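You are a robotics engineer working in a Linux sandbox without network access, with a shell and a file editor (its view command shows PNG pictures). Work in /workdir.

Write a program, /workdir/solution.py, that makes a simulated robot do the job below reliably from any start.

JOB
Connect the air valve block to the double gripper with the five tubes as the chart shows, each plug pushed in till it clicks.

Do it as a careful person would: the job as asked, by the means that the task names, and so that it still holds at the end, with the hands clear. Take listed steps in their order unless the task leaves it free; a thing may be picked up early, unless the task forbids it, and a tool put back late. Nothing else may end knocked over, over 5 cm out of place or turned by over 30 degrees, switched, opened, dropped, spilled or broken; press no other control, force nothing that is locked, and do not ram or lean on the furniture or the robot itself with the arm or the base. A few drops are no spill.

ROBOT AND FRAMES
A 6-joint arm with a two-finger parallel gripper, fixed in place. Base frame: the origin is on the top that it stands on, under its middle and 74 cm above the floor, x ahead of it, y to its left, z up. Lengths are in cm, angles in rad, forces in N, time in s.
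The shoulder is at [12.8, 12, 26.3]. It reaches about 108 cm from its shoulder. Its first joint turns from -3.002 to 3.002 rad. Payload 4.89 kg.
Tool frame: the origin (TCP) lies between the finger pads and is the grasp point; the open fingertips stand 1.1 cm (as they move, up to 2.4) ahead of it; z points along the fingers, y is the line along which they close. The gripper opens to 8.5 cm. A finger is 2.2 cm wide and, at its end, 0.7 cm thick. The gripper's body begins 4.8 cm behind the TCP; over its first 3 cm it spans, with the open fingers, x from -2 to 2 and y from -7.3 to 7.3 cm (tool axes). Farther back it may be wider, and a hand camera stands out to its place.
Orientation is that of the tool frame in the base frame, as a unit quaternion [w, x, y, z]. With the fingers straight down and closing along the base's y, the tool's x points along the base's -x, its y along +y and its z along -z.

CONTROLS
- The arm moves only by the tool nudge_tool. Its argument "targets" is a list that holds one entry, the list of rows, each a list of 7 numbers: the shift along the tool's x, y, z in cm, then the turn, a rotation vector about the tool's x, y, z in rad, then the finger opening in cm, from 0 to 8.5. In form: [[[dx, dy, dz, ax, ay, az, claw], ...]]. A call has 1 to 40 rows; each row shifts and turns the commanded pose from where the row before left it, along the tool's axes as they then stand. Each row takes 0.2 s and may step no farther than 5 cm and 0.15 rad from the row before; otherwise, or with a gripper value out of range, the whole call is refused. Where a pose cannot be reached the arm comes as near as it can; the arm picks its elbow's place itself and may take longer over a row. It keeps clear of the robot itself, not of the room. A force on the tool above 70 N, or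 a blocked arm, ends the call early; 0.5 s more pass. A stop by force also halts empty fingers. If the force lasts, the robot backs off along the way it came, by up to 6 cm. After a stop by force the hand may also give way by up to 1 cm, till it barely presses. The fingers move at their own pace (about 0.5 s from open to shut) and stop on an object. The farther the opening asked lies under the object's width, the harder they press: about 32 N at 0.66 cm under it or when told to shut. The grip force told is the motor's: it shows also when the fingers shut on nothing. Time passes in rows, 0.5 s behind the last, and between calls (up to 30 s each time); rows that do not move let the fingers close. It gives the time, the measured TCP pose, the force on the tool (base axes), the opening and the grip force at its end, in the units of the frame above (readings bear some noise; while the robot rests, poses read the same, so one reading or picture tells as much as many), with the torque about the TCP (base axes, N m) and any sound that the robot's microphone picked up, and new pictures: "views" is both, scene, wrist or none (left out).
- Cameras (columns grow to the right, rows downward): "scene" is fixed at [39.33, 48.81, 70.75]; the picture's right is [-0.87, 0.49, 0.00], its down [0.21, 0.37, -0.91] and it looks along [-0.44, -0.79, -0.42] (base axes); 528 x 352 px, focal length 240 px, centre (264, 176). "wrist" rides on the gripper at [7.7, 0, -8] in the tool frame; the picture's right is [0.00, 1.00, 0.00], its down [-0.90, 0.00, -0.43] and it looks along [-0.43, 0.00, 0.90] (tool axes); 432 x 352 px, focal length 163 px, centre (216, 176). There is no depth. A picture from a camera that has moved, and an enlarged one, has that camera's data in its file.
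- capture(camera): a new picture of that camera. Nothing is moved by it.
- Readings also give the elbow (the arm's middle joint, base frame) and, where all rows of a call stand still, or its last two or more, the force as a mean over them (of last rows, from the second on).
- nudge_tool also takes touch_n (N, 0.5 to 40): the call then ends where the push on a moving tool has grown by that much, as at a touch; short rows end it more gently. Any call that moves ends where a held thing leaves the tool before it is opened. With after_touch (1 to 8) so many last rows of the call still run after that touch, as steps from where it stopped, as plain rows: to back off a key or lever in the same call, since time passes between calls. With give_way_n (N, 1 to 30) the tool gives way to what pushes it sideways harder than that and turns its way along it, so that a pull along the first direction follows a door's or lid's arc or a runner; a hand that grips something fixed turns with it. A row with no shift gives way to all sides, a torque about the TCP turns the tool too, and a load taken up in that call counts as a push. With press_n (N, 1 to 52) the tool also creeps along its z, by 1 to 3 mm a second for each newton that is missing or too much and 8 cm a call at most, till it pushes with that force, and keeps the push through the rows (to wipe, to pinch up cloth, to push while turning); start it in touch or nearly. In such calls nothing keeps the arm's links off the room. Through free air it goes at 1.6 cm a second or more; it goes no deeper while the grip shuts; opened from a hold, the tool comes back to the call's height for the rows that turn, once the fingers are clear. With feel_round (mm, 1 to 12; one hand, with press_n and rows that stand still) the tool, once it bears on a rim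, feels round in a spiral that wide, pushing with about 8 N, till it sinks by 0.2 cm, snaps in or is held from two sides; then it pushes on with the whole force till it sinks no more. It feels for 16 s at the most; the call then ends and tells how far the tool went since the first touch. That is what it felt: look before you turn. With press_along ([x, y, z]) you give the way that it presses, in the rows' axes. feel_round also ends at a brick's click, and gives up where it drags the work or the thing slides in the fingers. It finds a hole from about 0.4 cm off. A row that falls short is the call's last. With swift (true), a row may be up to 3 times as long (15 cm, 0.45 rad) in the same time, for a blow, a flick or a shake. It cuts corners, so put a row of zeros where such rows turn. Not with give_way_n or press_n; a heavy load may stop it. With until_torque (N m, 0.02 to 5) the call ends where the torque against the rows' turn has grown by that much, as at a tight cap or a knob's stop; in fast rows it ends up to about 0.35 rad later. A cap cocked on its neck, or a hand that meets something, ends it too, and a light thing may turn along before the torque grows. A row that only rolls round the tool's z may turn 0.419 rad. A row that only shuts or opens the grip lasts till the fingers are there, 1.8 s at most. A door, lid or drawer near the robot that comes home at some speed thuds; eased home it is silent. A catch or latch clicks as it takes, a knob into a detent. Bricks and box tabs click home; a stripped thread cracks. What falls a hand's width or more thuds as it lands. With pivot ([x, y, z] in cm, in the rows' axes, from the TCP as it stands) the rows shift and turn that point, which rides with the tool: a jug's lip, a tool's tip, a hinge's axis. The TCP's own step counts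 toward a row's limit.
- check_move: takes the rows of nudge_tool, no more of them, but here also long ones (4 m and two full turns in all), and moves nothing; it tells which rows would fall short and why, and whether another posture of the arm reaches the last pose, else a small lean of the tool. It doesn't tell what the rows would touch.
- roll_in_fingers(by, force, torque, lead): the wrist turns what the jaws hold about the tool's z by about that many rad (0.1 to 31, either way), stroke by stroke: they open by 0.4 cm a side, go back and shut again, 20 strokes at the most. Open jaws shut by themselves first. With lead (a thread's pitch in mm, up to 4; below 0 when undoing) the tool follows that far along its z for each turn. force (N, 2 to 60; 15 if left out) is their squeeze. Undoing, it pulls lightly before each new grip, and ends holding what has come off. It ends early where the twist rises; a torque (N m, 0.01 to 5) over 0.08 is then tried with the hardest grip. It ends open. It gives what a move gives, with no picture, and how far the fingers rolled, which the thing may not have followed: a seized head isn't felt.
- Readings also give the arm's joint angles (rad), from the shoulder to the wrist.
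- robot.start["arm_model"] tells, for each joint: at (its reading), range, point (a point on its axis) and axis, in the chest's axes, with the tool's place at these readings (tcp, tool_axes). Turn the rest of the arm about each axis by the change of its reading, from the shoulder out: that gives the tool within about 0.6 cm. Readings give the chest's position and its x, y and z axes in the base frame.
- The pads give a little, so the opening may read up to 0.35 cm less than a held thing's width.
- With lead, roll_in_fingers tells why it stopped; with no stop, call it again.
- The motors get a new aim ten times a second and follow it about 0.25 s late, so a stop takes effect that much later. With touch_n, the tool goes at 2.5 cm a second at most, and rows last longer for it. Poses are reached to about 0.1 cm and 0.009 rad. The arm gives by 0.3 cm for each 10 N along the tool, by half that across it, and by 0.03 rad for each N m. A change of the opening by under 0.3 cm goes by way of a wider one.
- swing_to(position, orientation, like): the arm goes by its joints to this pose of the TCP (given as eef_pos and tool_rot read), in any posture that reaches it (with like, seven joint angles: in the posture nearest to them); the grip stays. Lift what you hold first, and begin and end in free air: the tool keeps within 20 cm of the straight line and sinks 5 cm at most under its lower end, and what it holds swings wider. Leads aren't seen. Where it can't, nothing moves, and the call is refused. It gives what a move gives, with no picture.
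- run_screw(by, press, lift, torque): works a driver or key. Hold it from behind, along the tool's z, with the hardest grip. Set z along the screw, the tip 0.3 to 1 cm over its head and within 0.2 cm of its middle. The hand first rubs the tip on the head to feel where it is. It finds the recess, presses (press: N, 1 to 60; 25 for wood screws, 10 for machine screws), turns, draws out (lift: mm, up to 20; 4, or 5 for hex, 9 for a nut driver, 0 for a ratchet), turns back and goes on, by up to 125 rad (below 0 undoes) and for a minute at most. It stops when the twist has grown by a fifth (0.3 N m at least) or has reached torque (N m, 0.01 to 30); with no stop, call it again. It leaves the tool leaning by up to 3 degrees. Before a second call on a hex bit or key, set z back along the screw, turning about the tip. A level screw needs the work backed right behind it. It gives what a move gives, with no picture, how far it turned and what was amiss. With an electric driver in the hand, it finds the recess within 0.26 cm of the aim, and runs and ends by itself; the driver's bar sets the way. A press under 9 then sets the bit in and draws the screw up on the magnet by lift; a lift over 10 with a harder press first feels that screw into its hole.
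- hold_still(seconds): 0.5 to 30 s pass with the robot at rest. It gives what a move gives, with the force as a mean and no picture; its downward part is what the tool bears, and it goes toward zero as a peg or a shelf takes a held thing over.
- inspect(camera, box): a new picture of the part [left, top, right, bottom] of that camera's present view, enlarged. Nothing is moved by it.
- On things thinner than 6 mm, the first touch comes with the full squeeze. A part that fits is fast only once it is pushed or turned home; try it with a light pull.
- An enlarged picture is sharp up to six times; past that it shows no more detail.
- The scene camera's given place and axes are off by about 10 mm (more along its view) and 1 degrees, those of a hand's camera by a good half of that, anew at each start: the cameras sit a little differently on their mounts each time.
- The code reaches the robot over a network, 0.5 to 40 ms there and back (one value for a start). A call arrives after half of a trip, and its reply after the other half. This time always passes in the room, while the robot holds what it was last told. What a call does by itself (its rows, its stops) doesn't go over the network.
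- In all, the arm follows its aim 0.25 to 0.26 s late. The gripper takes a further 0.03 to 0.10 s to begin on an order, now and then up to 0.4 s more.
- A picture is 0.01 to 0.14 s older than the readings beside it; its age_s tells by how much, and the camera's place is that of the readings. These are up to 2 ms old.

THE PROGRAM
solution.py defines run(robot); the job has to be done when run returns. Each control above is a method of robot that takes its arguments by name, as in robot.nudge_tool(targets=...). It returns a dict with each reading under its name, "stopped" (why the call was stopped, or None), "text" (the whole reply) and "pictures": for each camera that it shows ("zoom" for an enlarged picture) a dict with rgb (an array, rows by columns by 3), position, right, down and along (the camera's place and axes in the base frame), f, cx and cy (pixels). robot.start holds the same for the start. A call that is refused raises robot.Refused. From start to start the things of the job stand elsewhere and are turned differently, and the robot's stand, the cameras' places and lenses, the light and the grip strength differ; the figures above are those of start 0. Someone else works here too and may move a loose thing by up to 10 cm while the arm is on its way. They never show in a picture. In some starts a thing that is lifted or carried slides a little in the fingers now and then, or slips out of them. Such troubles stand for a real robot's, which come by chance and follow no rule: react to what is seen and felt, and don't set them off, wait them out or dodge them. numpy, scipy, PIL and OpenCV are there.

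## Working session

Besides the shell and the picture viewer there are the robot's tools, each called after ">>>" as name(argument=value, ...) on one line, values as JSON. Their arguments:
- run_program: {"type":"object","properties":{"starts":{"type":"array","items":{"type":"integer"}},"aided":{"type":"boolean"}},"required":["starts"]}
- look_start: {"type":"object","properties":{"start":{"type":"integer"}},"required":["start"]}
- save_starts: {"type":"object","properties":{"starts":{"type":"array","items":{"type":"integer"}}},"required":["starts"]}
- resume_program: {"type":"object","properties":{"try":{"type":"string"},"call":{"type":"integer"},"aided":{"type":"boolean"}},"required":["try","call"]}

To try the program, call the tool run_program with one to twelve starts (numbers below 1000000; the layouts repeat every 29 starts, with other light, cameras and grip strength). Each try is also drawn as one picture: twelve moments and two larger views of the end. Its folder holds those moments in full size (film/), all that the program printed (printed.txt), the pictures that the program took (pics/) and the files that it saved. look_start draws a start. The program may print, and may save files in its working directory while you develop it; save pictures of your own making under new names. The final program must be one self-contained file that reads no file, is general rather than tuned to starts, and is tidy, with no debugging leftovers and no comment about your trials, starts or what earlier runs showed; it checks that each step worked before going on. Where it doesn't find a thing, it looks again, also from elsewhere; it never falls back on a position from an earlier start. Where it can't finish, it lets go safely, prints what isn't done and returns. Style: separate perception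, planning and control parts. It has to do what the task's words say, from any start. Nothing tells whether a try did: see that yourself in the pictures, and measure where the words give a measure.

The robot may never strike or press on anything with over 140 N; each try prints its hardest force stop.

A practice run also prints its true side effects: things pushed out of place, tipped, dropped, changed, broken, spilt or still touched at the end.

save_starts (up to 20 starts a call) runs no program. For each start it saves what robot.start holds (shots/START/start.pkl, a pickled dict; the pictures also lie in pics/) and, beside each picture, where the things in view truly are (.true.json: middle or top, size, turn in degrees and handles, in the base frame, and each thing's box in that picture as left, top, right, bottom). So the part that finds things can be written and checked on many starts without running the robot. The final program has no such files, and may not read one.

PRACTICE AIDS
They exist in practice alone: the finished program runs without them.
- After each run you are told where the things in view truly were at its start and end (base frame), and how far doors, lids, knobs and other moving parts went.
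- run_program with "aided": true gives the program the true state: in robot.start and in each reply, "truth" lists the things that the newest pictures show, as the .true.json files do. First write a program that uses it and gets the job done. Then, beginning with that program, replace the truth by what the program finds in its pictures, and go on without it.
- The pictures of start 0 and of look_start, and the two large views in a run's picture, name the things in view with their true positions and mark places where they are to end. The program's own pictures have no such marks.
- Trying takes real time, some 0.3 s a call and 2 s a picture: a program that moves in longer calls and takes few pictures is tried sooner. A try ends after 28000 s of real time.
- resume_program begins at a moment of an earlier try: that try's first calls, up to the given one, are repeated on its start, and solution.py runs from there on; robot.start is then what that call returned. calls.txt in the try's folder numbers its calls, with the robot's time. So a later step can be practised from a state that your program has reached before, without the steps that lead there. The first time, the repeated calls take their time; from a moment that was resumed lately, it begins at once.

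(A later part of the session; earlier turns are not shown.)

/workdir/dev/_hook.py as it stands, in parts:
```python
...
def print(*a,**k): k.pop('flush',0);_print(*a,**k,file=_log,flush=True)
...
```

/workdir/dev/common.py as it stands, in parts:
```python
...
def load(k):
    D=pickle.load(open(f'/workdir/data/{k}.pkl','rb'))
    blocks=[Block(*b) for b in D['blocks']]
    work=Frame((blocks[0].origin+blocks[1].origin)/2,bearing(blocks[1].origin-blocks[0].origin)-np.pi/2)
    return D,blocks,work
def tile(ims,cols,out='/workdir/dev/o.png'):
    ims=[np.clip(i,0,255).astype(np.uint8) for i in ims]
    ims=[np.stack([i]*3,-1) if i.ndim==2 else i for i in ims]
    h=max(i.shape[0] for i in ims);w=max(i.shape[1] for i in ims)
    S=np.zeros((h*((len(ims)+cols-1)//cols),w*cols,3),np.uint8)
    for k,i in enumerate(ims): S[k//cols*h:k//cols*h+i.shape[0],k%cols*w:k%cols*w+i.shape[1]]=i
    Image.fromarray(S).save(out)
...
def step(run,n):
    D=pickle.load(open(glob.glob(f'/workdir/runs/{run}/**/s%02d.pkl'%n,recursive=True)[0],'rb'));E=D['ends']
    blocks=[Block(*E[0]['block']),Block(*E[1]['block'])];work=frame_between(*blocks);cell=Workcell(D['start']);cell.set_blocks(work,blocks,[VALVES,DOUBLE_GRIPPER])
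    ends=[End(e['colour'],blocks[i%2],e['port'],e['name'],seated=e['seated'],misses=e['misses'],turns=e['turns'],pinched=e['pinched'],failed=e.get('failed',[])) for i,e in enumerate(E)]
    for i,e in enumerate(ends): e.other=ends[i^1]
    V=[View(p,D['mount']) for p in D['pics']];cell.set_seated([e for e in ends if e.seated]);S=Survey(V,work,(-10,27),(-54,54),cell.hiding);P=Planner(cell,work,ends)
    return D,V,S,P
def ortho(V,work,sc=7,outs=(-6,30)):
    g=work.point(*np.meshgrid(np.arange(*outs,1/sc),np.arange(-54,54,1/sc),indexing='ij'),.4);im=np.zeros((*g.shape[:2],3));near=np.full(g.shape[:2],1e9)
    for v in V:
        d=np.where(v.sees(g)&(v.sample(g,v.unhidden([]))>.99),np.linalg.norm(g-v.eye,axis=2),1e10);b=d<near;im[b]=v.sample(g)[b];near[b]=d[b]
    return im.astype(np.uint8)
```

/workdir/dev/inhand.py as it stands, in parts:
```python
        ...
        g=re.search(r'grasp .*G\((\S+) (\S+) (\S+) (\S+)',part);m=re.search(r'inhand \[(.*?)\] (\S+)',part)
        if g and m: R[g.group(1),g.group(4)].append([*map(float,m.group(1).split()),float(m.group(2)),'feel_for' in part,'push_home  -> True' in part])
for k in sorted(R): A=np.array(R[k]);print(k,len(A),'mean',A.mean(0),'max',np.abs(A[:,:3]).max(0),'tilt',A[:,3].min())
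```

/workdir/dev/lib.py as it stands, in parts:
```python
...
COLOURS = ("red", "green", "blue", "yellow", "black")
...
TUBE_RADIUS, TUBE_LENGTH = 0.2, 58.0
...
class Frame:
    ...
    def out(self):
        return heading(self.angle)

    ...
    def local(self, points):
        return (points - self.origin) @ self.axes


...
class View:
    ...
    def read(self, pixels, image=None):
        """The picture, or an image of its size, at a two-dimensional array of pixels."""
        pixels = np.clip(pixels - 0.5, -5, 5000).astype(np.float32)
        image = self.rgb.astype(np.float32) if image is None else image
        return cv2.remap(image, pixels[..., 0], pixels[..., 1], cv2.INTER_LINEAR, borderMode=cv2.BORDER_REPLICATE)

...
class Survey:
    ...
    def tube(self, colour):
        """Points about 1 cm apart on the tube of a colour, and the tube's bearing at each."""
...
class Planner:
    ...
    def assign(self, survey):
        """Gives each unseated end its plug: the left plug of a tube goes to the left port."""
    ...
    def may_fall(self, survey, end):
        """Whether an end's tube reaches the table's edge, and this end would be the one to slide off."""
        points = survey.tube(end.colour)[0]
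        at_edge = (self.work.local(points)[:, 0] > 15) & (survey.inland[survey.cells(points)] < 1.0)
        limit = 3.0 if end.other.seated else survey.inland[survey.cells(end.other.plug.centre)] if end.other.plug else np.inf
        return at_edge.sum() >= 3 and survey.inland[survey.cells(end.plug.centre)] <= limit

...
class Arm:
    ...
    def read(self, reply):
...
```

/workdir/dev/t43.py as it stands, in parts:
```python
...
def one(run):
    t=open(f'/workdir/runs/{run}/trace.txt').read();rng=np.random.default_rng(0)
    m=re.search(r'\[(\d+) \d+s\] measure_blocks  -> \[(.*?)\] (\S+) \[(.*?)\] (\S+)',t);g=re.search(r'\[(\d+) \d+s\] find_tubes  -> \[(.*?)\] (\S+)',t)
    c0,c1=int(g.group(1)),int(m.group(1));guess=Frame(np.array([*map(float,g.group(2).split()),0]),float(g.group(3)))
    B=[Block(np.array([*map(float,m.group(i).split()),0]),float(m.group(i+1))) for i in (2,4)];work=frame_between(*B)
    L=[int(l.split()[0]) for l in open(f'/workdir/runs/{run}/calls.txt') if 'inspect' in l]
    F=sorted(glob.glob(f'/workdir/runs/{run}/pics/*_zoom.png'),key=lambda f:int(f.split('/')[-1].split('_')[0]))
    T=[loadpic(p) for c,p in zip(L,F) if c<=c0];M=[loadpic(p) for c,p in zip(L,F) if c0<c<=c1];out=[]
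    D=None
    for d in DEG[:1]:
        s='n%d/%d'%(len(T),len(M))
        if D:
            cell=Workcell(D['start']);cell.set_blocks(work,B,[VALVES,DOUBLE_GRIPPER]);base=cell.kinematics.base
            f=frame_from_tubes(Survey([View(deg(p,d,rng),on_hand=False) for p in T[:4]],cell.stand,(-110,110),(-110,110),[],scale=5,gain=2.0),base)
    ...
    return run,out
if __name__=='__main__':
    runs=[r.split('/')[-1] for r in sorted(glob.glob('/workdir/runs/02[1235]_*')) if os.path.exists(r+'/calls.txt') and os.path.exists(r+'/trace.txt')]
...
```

View /workdir/dev/o.png

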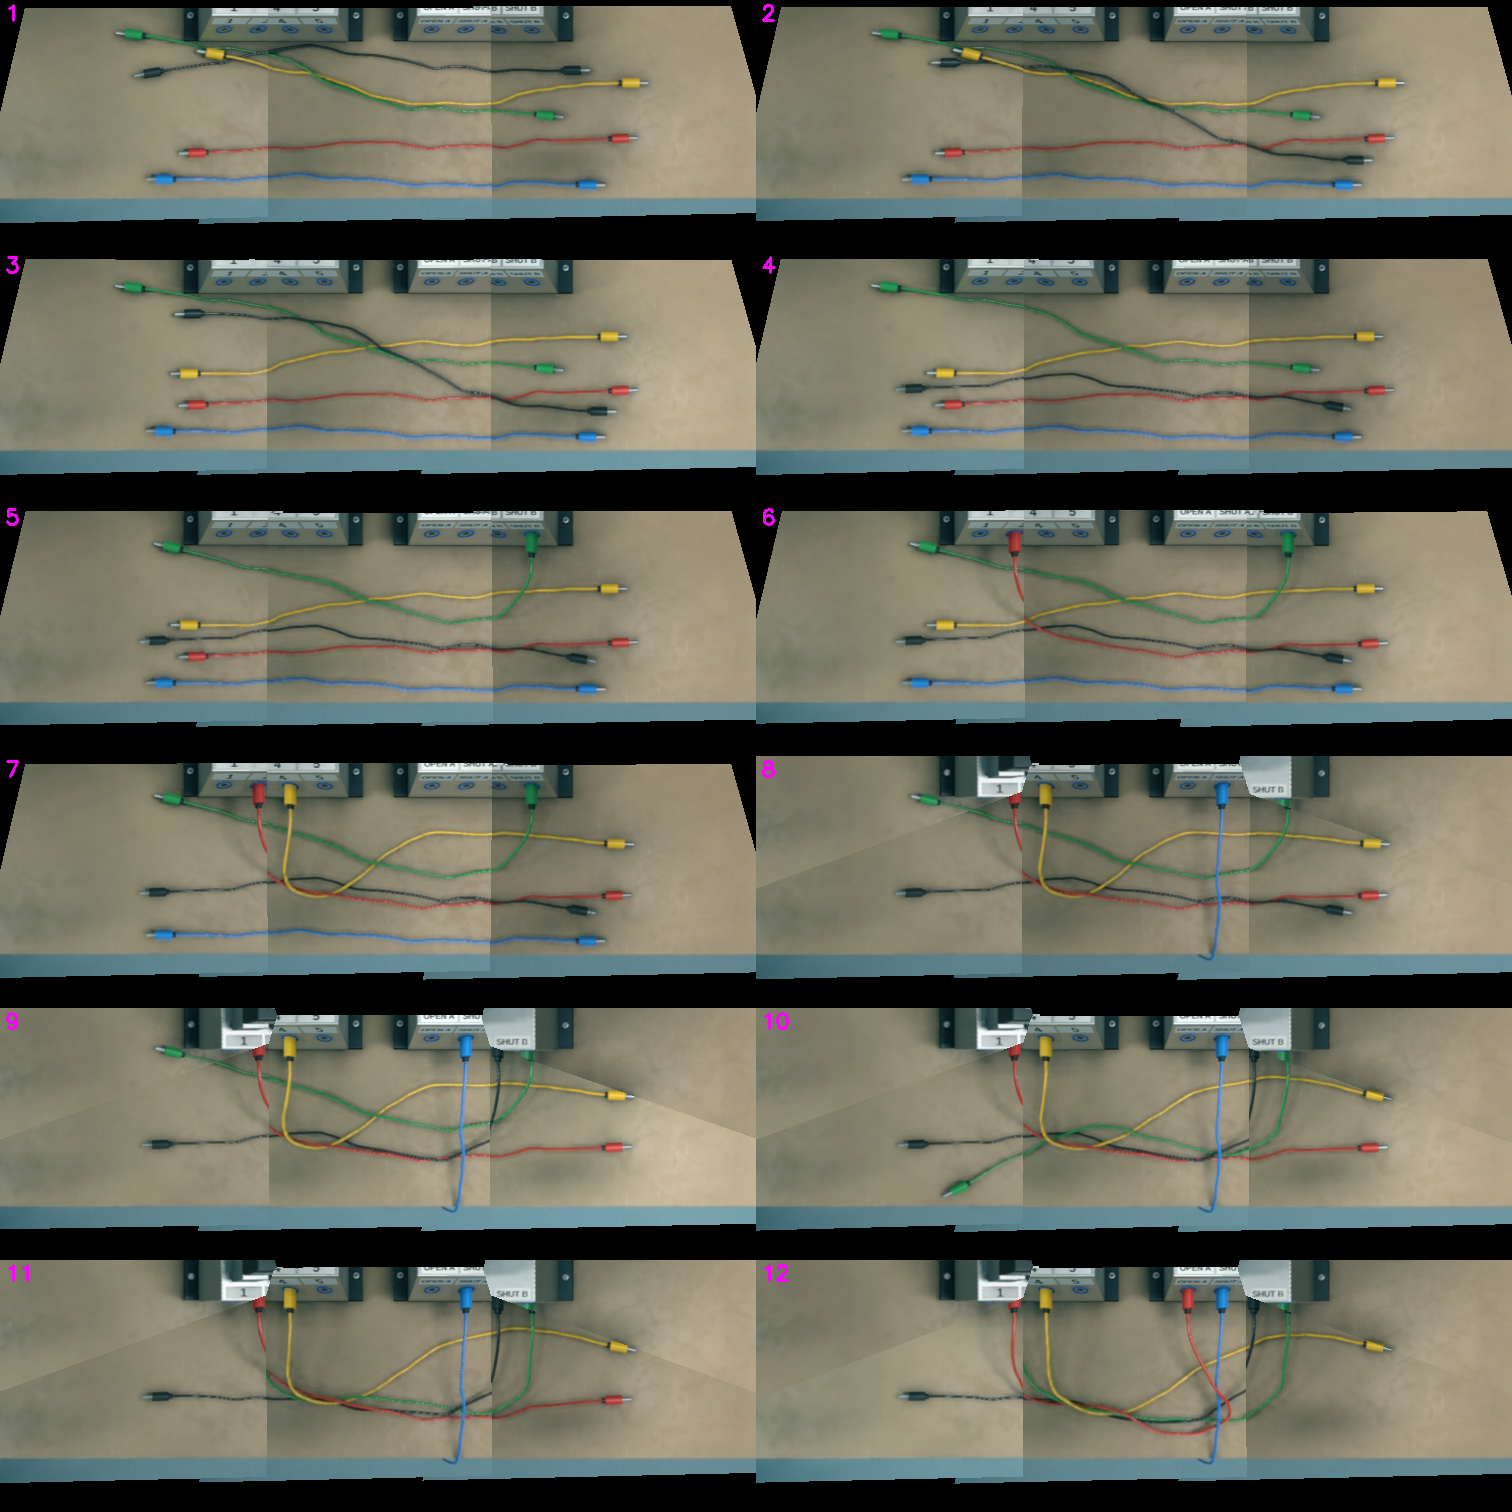

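```bash
cd /workdir/dev; cat > t44.py <<'E'
from common import *
import re,os
from multiprocessing import Pool
cv2.setNumThreads(1)
def state(run,n,colour):
    D,V,S,P=step(run,n);P.assign(S);w=P.work
    pts=S.tube(colour)[0];L=w.local(pts)
    col=S.inland[:,540];edge=np.median([-10+np.max(np.flatnonzero(S.inland[:,c]>0))/10 for c in (300,420,540,660,780)])
    return P,w,edge,L
def one(run):
    t=open(f'/workdir/runs/{run}/trace.txt').read();out=[];seated=set()
    for part in t.split('== step ')[1:]:
        m=re.match(r'(\d+) \[.*?\] ([a-z]+)(\d) @\[(.*?)\] \S+ connect',part)
        if not m or 'push_home  -> True' not in part: continue
        n,c,k=int(m.group(1)),m.group(2),int(m.group(3));first=c not in seated;seated.add(c)
        if not first or float(m.group(4).split()[0])<13 or not os.path.exists(f'/workdir/runs/{run}/s%02d.pkl'%(n+1)): continue
        P,w,edge,L=state(run,n,c);e=P.ends[2*COLOURS.index(c)+k];o=e.other
        if not o.plug or not e.plug: continue
        sur=TUBE_LENGTH-8.3-np.linalg.norm((e.port+13*w.out-o.plug.centre)[:2])
        P2,_,_,L2=state(run,n+1,c);o2=P2.ends[2*COLOURS.index(c)+1-k]
        out.append((run,n,c+str(k),edge,*w.local(e.plug.centre)[:2],*w.local(o.plug.centre)[:2],np.percentile(L[:,0],97),sur,np.percentile(L2[:,0],97) if len(L2) else np.nan,*(w.local(o2.plug.centre)[:2] if o2.plug else (np.nan,np.nan))))
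    return out
if __name__=='__main__':
    runs=[r.split('/')[-1] for r in sorted(glob.glob('/workdir/runs/02[2357]_*')) if os.path.exists(r+'/calls.txt') and os.path.exists(r+'/trace.txt')]
    A=sum(Pool(2).map(one,runs),[]);pickle.dump(A,open('/workdir/data/first.pkl','wb'));print(len(A))
E
time timeout 575 python3 t44.py; python3 - <<'E'
import pickle
A=pickle.load(open('/workdir/data/first.pkl','rb'))
print('run n end edge | plug | far | maxout surplus | maxout_after far_after')
for a in sorted(A,key=lambda a:a[9]):
    if a[3]-a[8]<7: print(a[0][:3]+'_'+a[0][9:],a[1],a[2],'e%.0f | %.0f %.0f | %.0f %.0f | %.1f S%.0f | %.1f  %.1f %.0f'%a[3:],'  d%.1f'%(a[10]-a[8]))
E
```

```text
85
run n end edge | plug | far | maxout surplus | maxout_after far_after
027_22 3 red0 e25 | 22 -10 | 5 44 | 20.1 S-14 | 8.3  4.8 37   d-11.7
027_28 4 blue0 e25 | 20 -21 | 18 39 | 19.7 S-13 | 18.1  18.1 30   d-1.5
025_95 3 red0 e22 | 16 -18 | 17 43 | 17.4 S-13 | 17.4  17.1 34   d0.0
023_66 3 red0 e22 | 16 -18 | 17 43 | 17.4 S-13 | 17.4  17.2 34   d-0.0
022_12 2 red0 e21 | 14 -19 | 19 42 | 18.7 S-12 | 18.6  18.6 34   d-0.2
022_33 3 red0 e25 | 16 -22 | 18 38 | 18.1 S-8 | 17.6  17.4 34   d-0.5
025_91 3 red0 e22 | 16 -22 | 18 38 | 18.1 S-8 | 17.2  17.5 35   d-0.9
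023_73 1 red0 e22 | 16 -24 | 16 37 | 21.5 S-6 | 16.6  16.0 34   d-4.9
022_77 6 red0 e25 | 15 -24 | 20 36 | 19.7 S-6 | 19.3  19.6 34   d-0.5
025_89 2 red0 e22 | 17 -24 | 14 36 | 16.1 S-6 | 15.5  14.3 34   d-0.6
022_39 3 red0 e22 | 13 -25 | 18 36 | 18.6 S-5 | 18.2  18.6 35   d-0.5
025_97 7 blue0 e25 | 20 -29 | 16 31 | 20.2 S-5 | 17.1  16.1 29   d-3.0
022_39 6 blue0 e25 | 20 -29 | 15 31 | 20.1 S-5 | 24.5  15.8 30   d4.4
023_75 8 red0 e22 | 16 -25 | 15 35 | 16.0 S-5 | 16.7  15.1 34   d0.6
023_60 3 yellow0 e24 | 22 -13 | 2 42 | 20.0 S-5 | 10.8  2.5 42   d-9.1
022_30 4 red0 e25 | 15 -26 | 19 35 | 19.1 S-4 | 18.3  19.0 34   d-0.7
023_59 4 red0 e22 | 15 -26 | 19 34 | 19.0 S-4 | 18.5  19.0 33   d-0.6
025_88 4 red0 e22 | 15 -26 | 19 34 | 19.2 S-4 | 18.5  19.1 34   d-0.6
025_92 5 red0 e22 | 16 -27 | 15 34 | 15.5 S-4 | 15.9  14.7 33   d0.4
023_63 5 red0 e22 | 16 -27 | 15 34 | 15.6 S-4 | 15.8  14.7 33   d0.2
022_42 7 red0 e25 | 21 -25 | 12 33 | 19.6 S-3 | 12.4  11.8 33   d-7.2
022_35 5 red0 e22 | 16 -28 | 14 33 | 15.8 S-3 | 16.8  14.3 32   d1.0
025_93 5 red0 e22 | 16 -28 | 14 33 | 15.8 S-2 | 17.1  14.2 32   d1.3
022_36 7 red0 e25 | 19 -27 | 10 32 | 18.8 S-2 | 15.1  10.1 31   d-3.7
025_93 6 black1 e22 | 16 27 | -0 -30 | 16.1 S-2 | 12.9  0.1 -30   d-3.2
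025_91 2 yellow0 e22 | 20 -20 | 12 40 | 19.4 S-1 | 16.2  12.6 40   d-3.2
022_33 2 yellow0 e22 | 20 -20 | 12 40 | 19.4 S-1 | 17.0  12.7 39   d-2.5
025_94 6 black1 e25 | 18 27 | 10 -32 | 17.9 S-1 | 13.2  10.4 -31   d-4.7
025_100 8 red0 e22 | 18 -28 | 11 31 | 17.7 S-1 | 14.3  11.4 32   d-3.4
023_71 8 red0 e22 | 19 -28 | 11 31 | 18.0 S-1 | 14.6  11.4 31   d-3.4
022_47 8 red0 e22 | 15 -30 | 19 30 | 18.5 S-0 | 20.5  18.7 30   d2.0
022_36 3 blue1 e25 | 19 22 | 16 -39 | 19.1 S-0 | 18.6  16.0 -38   d-0.5
023_65 2 blue1 e24 | 19 22 | 15 -39 | 19.0 S-0 | 19.3  15.7 -38   d0.3
025_94 2 blue1 e25 | 19 22 | 16 -39 | 18.9 S-0 | 19.4  15.8 -38   d0.5
025_95 4 blue1 e22 | 19 23 | 18 -38 | 19.1 S1 | 20.8  18.2 -37   d1.7
023_66 4 blue1 e22 | 19 23 | 18 -37 | 19.1 S1 | 20.6  18.1 -37   d1.5
025_92 4 blue1 e22 | 20 24 | 19 -37 | 19.9 S1 | 21.1  19.1 -36   d1.2
023_63 4 blue1 e22 | 20 24 | 19 -37 | 20.0 S2 | 20.7  19.1 -36   d0.7
025_96 6 blue0 e25 | 18 -36 | 10 24 | 24.3 S2 | 18.6  10.1 24   d-5.7
025_89 3 blue1 e22 | 16 24 | 16 -36 | 17.1 S3 | 20.7  16.4 -35   d3.6
022_77 2 blue1 e25 | 16 26 | 16 -34 | 24.2 S5 | 24.2  16.1 -37   d0.1
025_88 6 blue1 e22 | 16 27 | 18 -34 | 18.3 S5 | 21.4  17.7 -34   d3.2
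025_102 5 blue1 e25 | 20 28 | 19 -32 | 19.8 S6 | 24.1  19.3 -32   d4.2
023_73 8 blue1 e22 | 20 28 | 19 -33 | 19.8 S6 | 23.8  19.3 -32   d4.0
022_33 4 blue1 e25 | 20 27 | 15 -33 | 19.8 S6 | 18.6  15.2 -32   d-1.2
022_42 8 yellow0 e22 | 18 -27 | 3 31 | 17.3 S6 | 17.0  2.9 31   d-0.3
022_61 6 blue1 e25 | 18 29 | 19 -32 | 19.4 S7 | 24.3  19.5 -32   d5.0
022_77 7 yellow0 e24 | 19 -27 | 8 32 | 19.8 S7 | 17.1  8.9 31   d-2.7
023_90 3 blue1 e24 | 18 29 | 19 -32 | 24.1 S7 | 24.2  19.0 -31   d0.1
023_58 7 blue1 e25 | 20 30 | 19 -31 | 20.2 S8 | 24.5  20.7 -30   d4.4
027_87 7 blue1 e25 | 20 30 | 19 -31 | 20.3 S8 | 22.1  nan nan   d1.8
022_38 8 blue1 e25 | 13 30 | 18 -30 | 22.0 S8 | 24.3  18.5 -30   d2.3
022_12 4 blue1 e21 | 20 31 | 19 -30 | 19.1 S9 | 19.8  19.1 -29   d0.7
027_22 4 blue1 e25 | 18 32 | 15 -29 | 24.2 S10 | 24.3  15.4 -29   d0.0
023_90 7 black0 e24 | 21 -28 | -0 30 | 19.6 S11 | 14.9  -1.2 34   d-4.6
025_96 8 red1 e22 | 18 29 | 16 -32 | 17.5 S11 | 19.6  16.4 -31   d2.0
025_97 3 red1 e25 | 18 36 | 13 -24 | 18.6 S19 | 15.8  13.6 -23   d-2.7
real	2m19.457s
user	4m5.799s
sys	0m15.340s
```

```bash
cd /workdir/dev; cat > t45.py <<'E'
from common import *
ims=[]
a=sys.argv[1:]
for run,n in zip(a[::2],a[1::2]):
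    D,V,S,P=step(run,int(n));P.assign(S);w=P.work;im=ortho(V,w,7)
    for p in w.local(S.tube('blue')[0]): cv2.circle(im,(int((p[1]+54)*7),int((p[0]+6)*7)),1,(255,0,255),-1)
    e=cv2.resize((S.inland>0).astype(np.uint8),None,fx=.7,fy=.7)[28:];C,_=cv2.findContours(e,cv2.RETR_LIST,cv2.CHAIN_APPROX_NONE);cv2.drawContours(im,C,-1,(255,255,255),1)
    cv2.putText(im,run+' '+n+str([e.name for e in P.ends if e.plug and P.may_fall(S,e)]),(5,20),0,.5,(255,0,255),2);ims.append(im)
tile(ims,2)
E
python3 t45.py 025_start102 6 023_start73 9 022_start61 7 023_start58 8 022_start77 2 027_start22 4 023_start90 3 025_start96 6 025_start88 7 022_start38 9
```

```text
(no output)
```

View /workdir/dev/o.png

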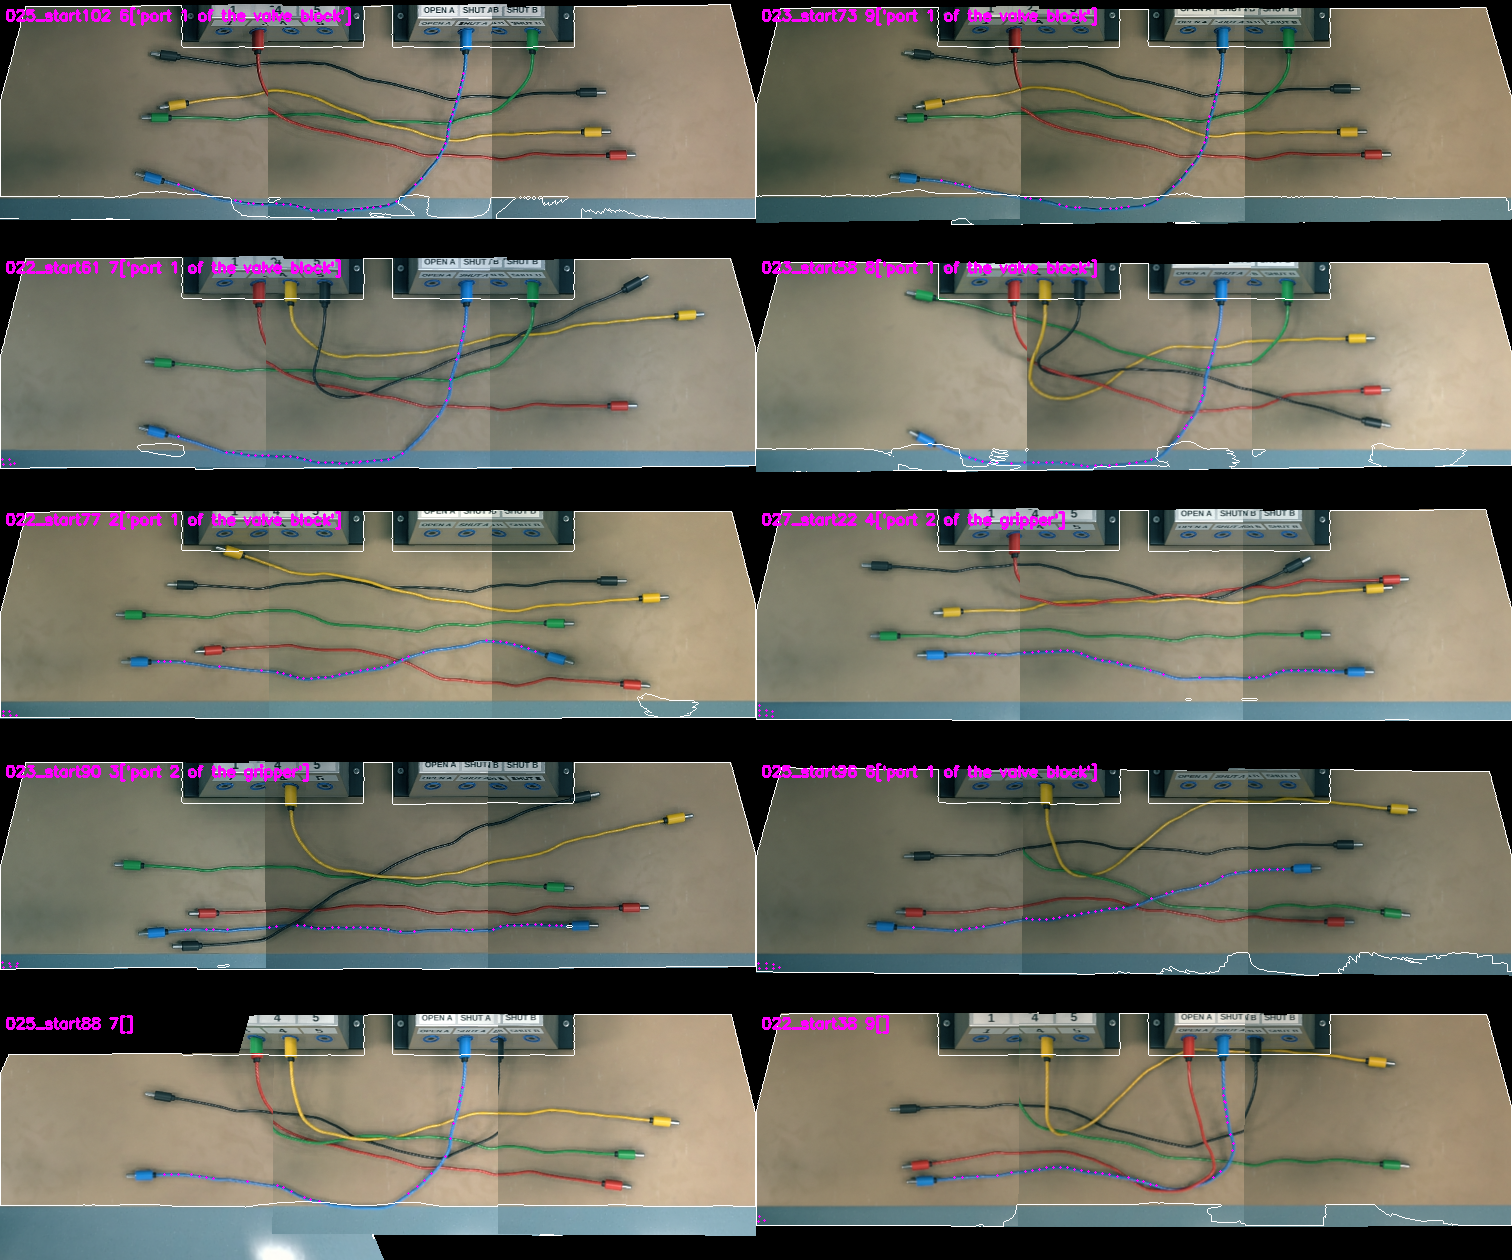

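```bash
cd /workdir && ls && wc -l src/*.py && md5sum solution.py dev/final_026.py && cat src/b2_survey.py
```

```text
__pycache__
data
dev
pics
runs
shots
solution.py
src
src_015
src_021
src_022
src_023
src_026
start0
  135 src/a_head.py
  181 src/b1_view.py
  196 src/b2_survey.py
   80 src/b3_read.py
   82 src/c_kin.py
  112 src/d_cell.py
  339 src/e_plan.py
  129 src/f_arm.py
  349 src/g_job.py
 1603 total
1c11393702eb9930e0044844245ac24c  solution.py
1c11393702eb9930e0044844245ac24c  dev/final_026.py


# How each colour stands out from its ground: log ratios red/green and green/blue, and log brightness.
ON_TABLE = {"red": (0.8, -0.12, -0.16), "green": (-1.2, 0.35, -0.44), "blue": (-1.35, -0.59, -0.3),
            "yellow": (0.12, 0.73, 0.1), "black": (-0.5, -0.2, -0.75)}
ON_PAPER = {"red": (0.65, 0.03, -0.6), "green": (-0.7, 0.32, -0.68), "blue": (-0.75, -0.32, -0.52),
            "yellow": (0.12, 0.7, -0.33), "black": (-0.3, -0.05, -1.1)}


def colour_shares(contrast, looks):
    """For each tube colour, how fully (0 to 1) a contrast against the ground shows it."""
    weights = np.array([1.0, 1.4, 0.7], np.float32)
    patterns = np.array([looks[colour] for colour in COLOURS], np.float32) * weights
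    lengths = np.linalg.norm(patterns, axis=1)
    reach = (contrast * weights) @ (patterns.T / lengths)
    shares = np.clip((reach / lengths - 0.3) / 0.35, 0, 1) * (reach == reach.max(-1, keepdims=True))
    return {colour: shares[..., n] for n, colour in enumerate(COLOURS)}


@dataclass
class Plug:
    """The middle of a plug's body and the direction of its stem."""
    colour: str
    centre: np.ndarray
    axis: np.ndarray

    @property
    def tip(self):
        return self.centre + STEM_TIP * self.axis

    @property
    def across(self):
        return unit(np.cross(UP, self.axis))

    def footprint(self):
        """Points that cover the plug, seen from above."""
        ahead, side = combinations(np.arange(COLLAR_END, STEM_TIP, 0.15), np.linspace(-1, 1, 7))
        aside = side * np.where(np.abs(ahead) < BODY_HALF, BODY_RADIUS, STEM_RADIUS)
        return self.centre + np.outer(ahead, self.axis) + np.outer(aside, self.across)

    def in_tool(self, pose):
        axes = tool_axes(pose)
        return Plug(self.colour, (self.centre - pose[:3]) @ axes, self.axis @ axes)

    def in_base(self, pose):
        axes = tool_axes(pose)
        return Plug(self.colour, pose[:3] + axes @ self.centre, axes @ self.axis)


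class Survey:
    """A map of a part of the table, made from views from above: where each colour lies, and what is bare."""

    def __init__(self, views, frame, outs, alongs, hiding, scale=10, level=0.4, gain=1.0):
        self.views, self.frame, self.scale, self.corner = list(views), frame, scale, np.array([outs[0], alongs[0]])
        self.grid = frame.point(*np.meshgrid(np.arange(*outs, 1 / scale), np.arange(*alongs, 1 / scale), indexing="ij"), level)
        shape = self.grid.shape[:2]
        contrast, warmth = np.zeros((*shape, 3), np.float32), np.zeros(shape)
        self.eyes, nearest = np.zeros((*shape, 3)), np.full(shape, np.inf)
        for view in self.views:
            shown = view.sees(self.grid) & (view.sample(self.grid, view.unhidden(hiding)) > 0.99)
            if shown.mean() < 0.02:
                continue
            rgb = view.sample(self.grid)
            rgb[~shown] = np.median(rgb[shown], axis=0)
            ground = tints(log_colour(cv2.medianBlur(rgb.astype(np.uint8), 6 * scale + 1)))
            distance = np.where(shown, np.linalg.norm(self.grid - view.eye, axis=2), np.inf)
            distance += 20 / (1 + ndimage.distance_transform_edt(shown) / scale) ** 2
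            better = distance < nearest
            contrast[better] = (tints(log_colour(rgb)) - ground)[better]
            warmth[better] = ground[better][:, 1]
            self.eyes[better], nearest[better] = view.eye, distance[better]
        self.seen = np.isfinite(nearest)
        if not self.seen.any():
            raise Failure("the table is not in view")
        table = self.seen & (warmth > np.percentile(warmth[self.seen], 95) - 0.15)
        self.inland = ndimage.distance_transform_edt(table) / scale
        self.contrast = gain * contrast
        self.shares = colour_shares(self.contrast, ON_TABLE)

    def cells(self, points):
        """Row and column for each point, kept within the map."""
        index = np.round((self.frame.local(points)[..., :2] - self.corner) * self.scale).astype(int)
        return tuple(np.moveaxis(np.clip(index, 0, np.array(self.seen.shape) - 1), -1, 0))

    def mean_in(self, image, places, angles, low, high, half_width):
        """Means of a map's image over rectangles that reach from 'low' to 'high' ahead of these cells."""
        ahead, aside = combinations(np.linspace(low, high, 7), np.linspace(-half_width, half_width, 5))
        cosine, sine = np.cos(angles)[:, None] * self.scale, np.sin(angles)[:, None] * self.scale
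        rows, columns = places[:, :1] + ahead * cosine - aside * sine, places[:, 1:] + ahead * sine + aside * cosine
        return cv2.remap(image, columns.astype(np.float32), rows.astype(np.float32), cv2.INTER_LINEAR).mean(1)

    def plugs(self, colour):
        """The plugs of a colour that lie on the table, the most distinct first."""
        share, found = self.shares[colour], []
        dark = np.clip(-self.contrast[..., 2] / 0.7, 0, 1)
        metal = np.clip(-self.contrast[..., 1] / 0.15, 0, 1) * np.clip(1.2 - dark, 0, 1)
        steps = np.linspace(-0.6, 0.6, 9) * self.scale
        samples = np.array(list(itertools.product(steps, steps, np.arange(0, 2 * np.pi, np.pi / 18))))
        for peak in peaks(cv2.GaussianBlur(share, None, 0.45 * self.scale), 0.5, 2 * self.scale + 1)[:12]:
            places, angles = peak + samples[:, :2], samples[:, 2]
            parts = [(1.6, share, -1.05, 1.05, 0.5), (-1.5, share, -1.1, 1.7, 1.0), (-0.3, share, 1.6, 2.4, 0.2),
                     (0.3, metal, 1.6, 2.4, 0.2), (0.2, dark, -1.65, -1.4, 0.25), (0.3, share, -3.6, -1.9, 0.25)]
            score = sum(weight * self.mean_in(image, places, angles, *box) for weight, image, *box in parts)
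            best = score.argmax()
            place = self.frame.point(*(self.corner + places[best] / self.scale), self.grid[0, 0, 2])
            eye = self.eyes[tuple(peak)]
            centre = place + (eye - place) * (BODY_RADIUS - place[2]) / (eye[2] - place[2])
            found.append((score[best], Plug(colour, centre, heading(self.frame.angle + angles[best]))))
        found.sort(key=lambda item: -item[0])
        return [plug for n, (score, plug) in enumerate(found)
                if score > 0.85 and all(np.linalg.norm(plug.centre - other.centre) > 1.3 for _, other in found[:n])]

    def places(self, colours, level=0.5):
        """The points of the map that show one of these colours.  Black must be darker than a shadow."""
        return self.grid[self.mask(colours, level)]

    def mask(self, colours, level):
        return np.any([self.shares[colour] > level + 0.35 * (colour == "black") for colour in colours], axis=0)

    def clearance(self, colours):
        """For each cell, how far it is from these colours."""
        return ndimage.distance_transform_edt(~self.mask(colours, 0.2)) / self.scale

    def tube(self, colour):
        """Points about 1 cm apart on the tube of a colour, and the tube's bearing at each."""
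        share = cv2.GaussianBlur(self.shares[colour], None, 0.15 * self.scale)
        slope = np.gradient(share, axis=0) + 1j * np.gradient(share, axis=1)
        grain, strength = (ndimage.gaussian_filter(image, 0.8 * self.scale) for image in (slope ** 2, np.abs(slope) ** 2))
        least = 0.5 if colour == "black" else 0.25
        crest = share > np.maximum(0.85 * ndimage.maximum_filter(share, self.scale // 2 * 2 + 1), least)
        thin = cv2.GaussianBlur(share, None, 0.5 * self.scale) < 0.45
        cells = np.argwhere(crest & thin & (np.abs(grain) > 0.7 * strength))
        _, group, counts = np.unique(cells // self.scale, axis=0, return_inverse=True, return_counts=True)
        middles = np.column_stack([np.bincount(group.ravel(), index) / counts for index in cells.T])[counts >= self.scale]
        bearings = np.angle(grain[tuple(np.round(middles).astype(int).T)]) / 2 + np.pi / 2 + self.frame.angle
        return self.frame.point(*(self.corner + middles / self.scale).T, TUBE_RADIUS), bearings


def plug_outline(eye):
    """Points on a plug's visible outline and the outline's direction there.

    All is in the plug's own axes: the stem's direction, the side that faces the eye, and across."""
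    points, tangents = [], []
    parts = (COLLAR_END, -BODY_HALF, COLLAR_RADIUS), (-BODY_HALF, BODY_HALF, BODY_RADIUS), (BODY_HALF, STEM_TIP, STEM_RADIUS)
    for low, high, radius in parts:
        towards = radius ** 2 / eye[1]
        for place, side in itertools.product(np.arange(low + 0.1, high - 0.08, 0.1), (-1, 1)):
            points.append((place, towards, side * np.sqrt(radius ** 2 - towards ** 2)))
            tangents.append((1, 0, 0))
    for place, radius in (COLLAR_END, 0.33), (-BODY_HALF, 0.6), (BODY_HALF, 0.6), (STEM_TIP, 0.19):
        half = np.pi if place * (eye[0] - place) > 0 else 0.0
        for angle in half + np.arcsin(np.linspace(-0.9, 0.9, int(radius * 30))):
            points.append((place, radius * np.cos(angle), radius * np.sin(angle)))
            tangents.append((0, -np.sin(angle), np.cos(angle)))
    points, tangents = np.array(points), np.array(tangents)
    rays = points[:, None] + (eye - points[:, None]) * np.linspace(0, 3, 30)[:, None] / np.linalg.norm(eye)
    ahead, off_axis = rays[..., 0], np.hypot(rays[..., 1], rays[..., 2])
    hidden = np.any([(ahead > low + 0.03) & (ahead < high - 0.03) & (off_axis < radius - 0.05)
                     for low, high, radius in parts], axis=(0, 2))
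    return points[~hidden], tangents[~hidden]


def plug_axes(centres, axes, eye):
    """For each plug the rows: the stem's direction, the side that faces the eye, and across."""
    across = np.cross(axes, eye - centres)
    across /= np.linalg.norm(across, axis=-1, keepdims=True)
    return np.stack([axes, np.cross(across, axes), across], -2)


def fit_plug(view, guess, shifts, turns):
    """Fits a plug's outline to the edges in a view.

    The plug may lie off the guess by up to each of the 'shifts', and its axis by up to each of the 'turns'.
    Returns the plug and how well (0 to 1) its outline is borne out."""
    moves = np.array([*shifts, *turns])
    shifting = np.arange(len(moves)) < len(shifts)
    pixels_per_cm = view.focal / np.linalg.norm(guess.centre - view.eye)
    random, elite, best = np.random.default_rng(0), np.zeros((1, len(moves))), guess
    for blur, spread in (0.09, 1.0), (0.06, 0.3), (0.04, 0.15), (0.025, 0.07), (0.025, 0.03):
        gap = max(blur * pixels_per_cm, 1.0)
        image = cv2.GaussianBlur(np.sqrt(view.rgb.astype(np.float32)), None, 0.8 * gap)
        points, tangents = plug_outline(plug_axes(best.centre, best.axis, view.eye) @ (view.eye - best.centre))
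        noise = random.uniform(-spread, spread, (3000 if spread == 1 else 1200, len(moves)))
        samples = np.concatenate([elite, np.clip(elite[random.integers(len(elite), size=len(noise))] + noise, -1, 1)])
        centres = guess.centre + (samples * shifting) @ moves
        axes = guess.axis + (samples * ~shifting) @ moves
        axes /= np.linalg.norm(axes, axis=1, keepdims=True)
        frames = plug_axes(centres, axes, view.eye)
        pixels = view.pixel(centres[:, None] + points @ frames)
        edge = view.pixel(centres[:, None] + (points + 0.02 * tangents) @ frames) - pixels
        normals = gap * edge[..., ::-1] * (1, -1) / (np.linalg.norm(edge, axis=2, keepdims=True) + 1e-9)
        step = np.linalg.norm(view.read(pixels + normals, image) - view.read(pixels - normals, image), axis=2)
        support = (step / (step + 1.5)).mean(1)
        order = np.argsort(0.02 * np.linalg.norm(samples, axis=1) - support)[:25]
        elite, best = samples[order], Plug(guess.colour, centres[order[0]], axes[order[0]])
    return best, support[order[0]]
```

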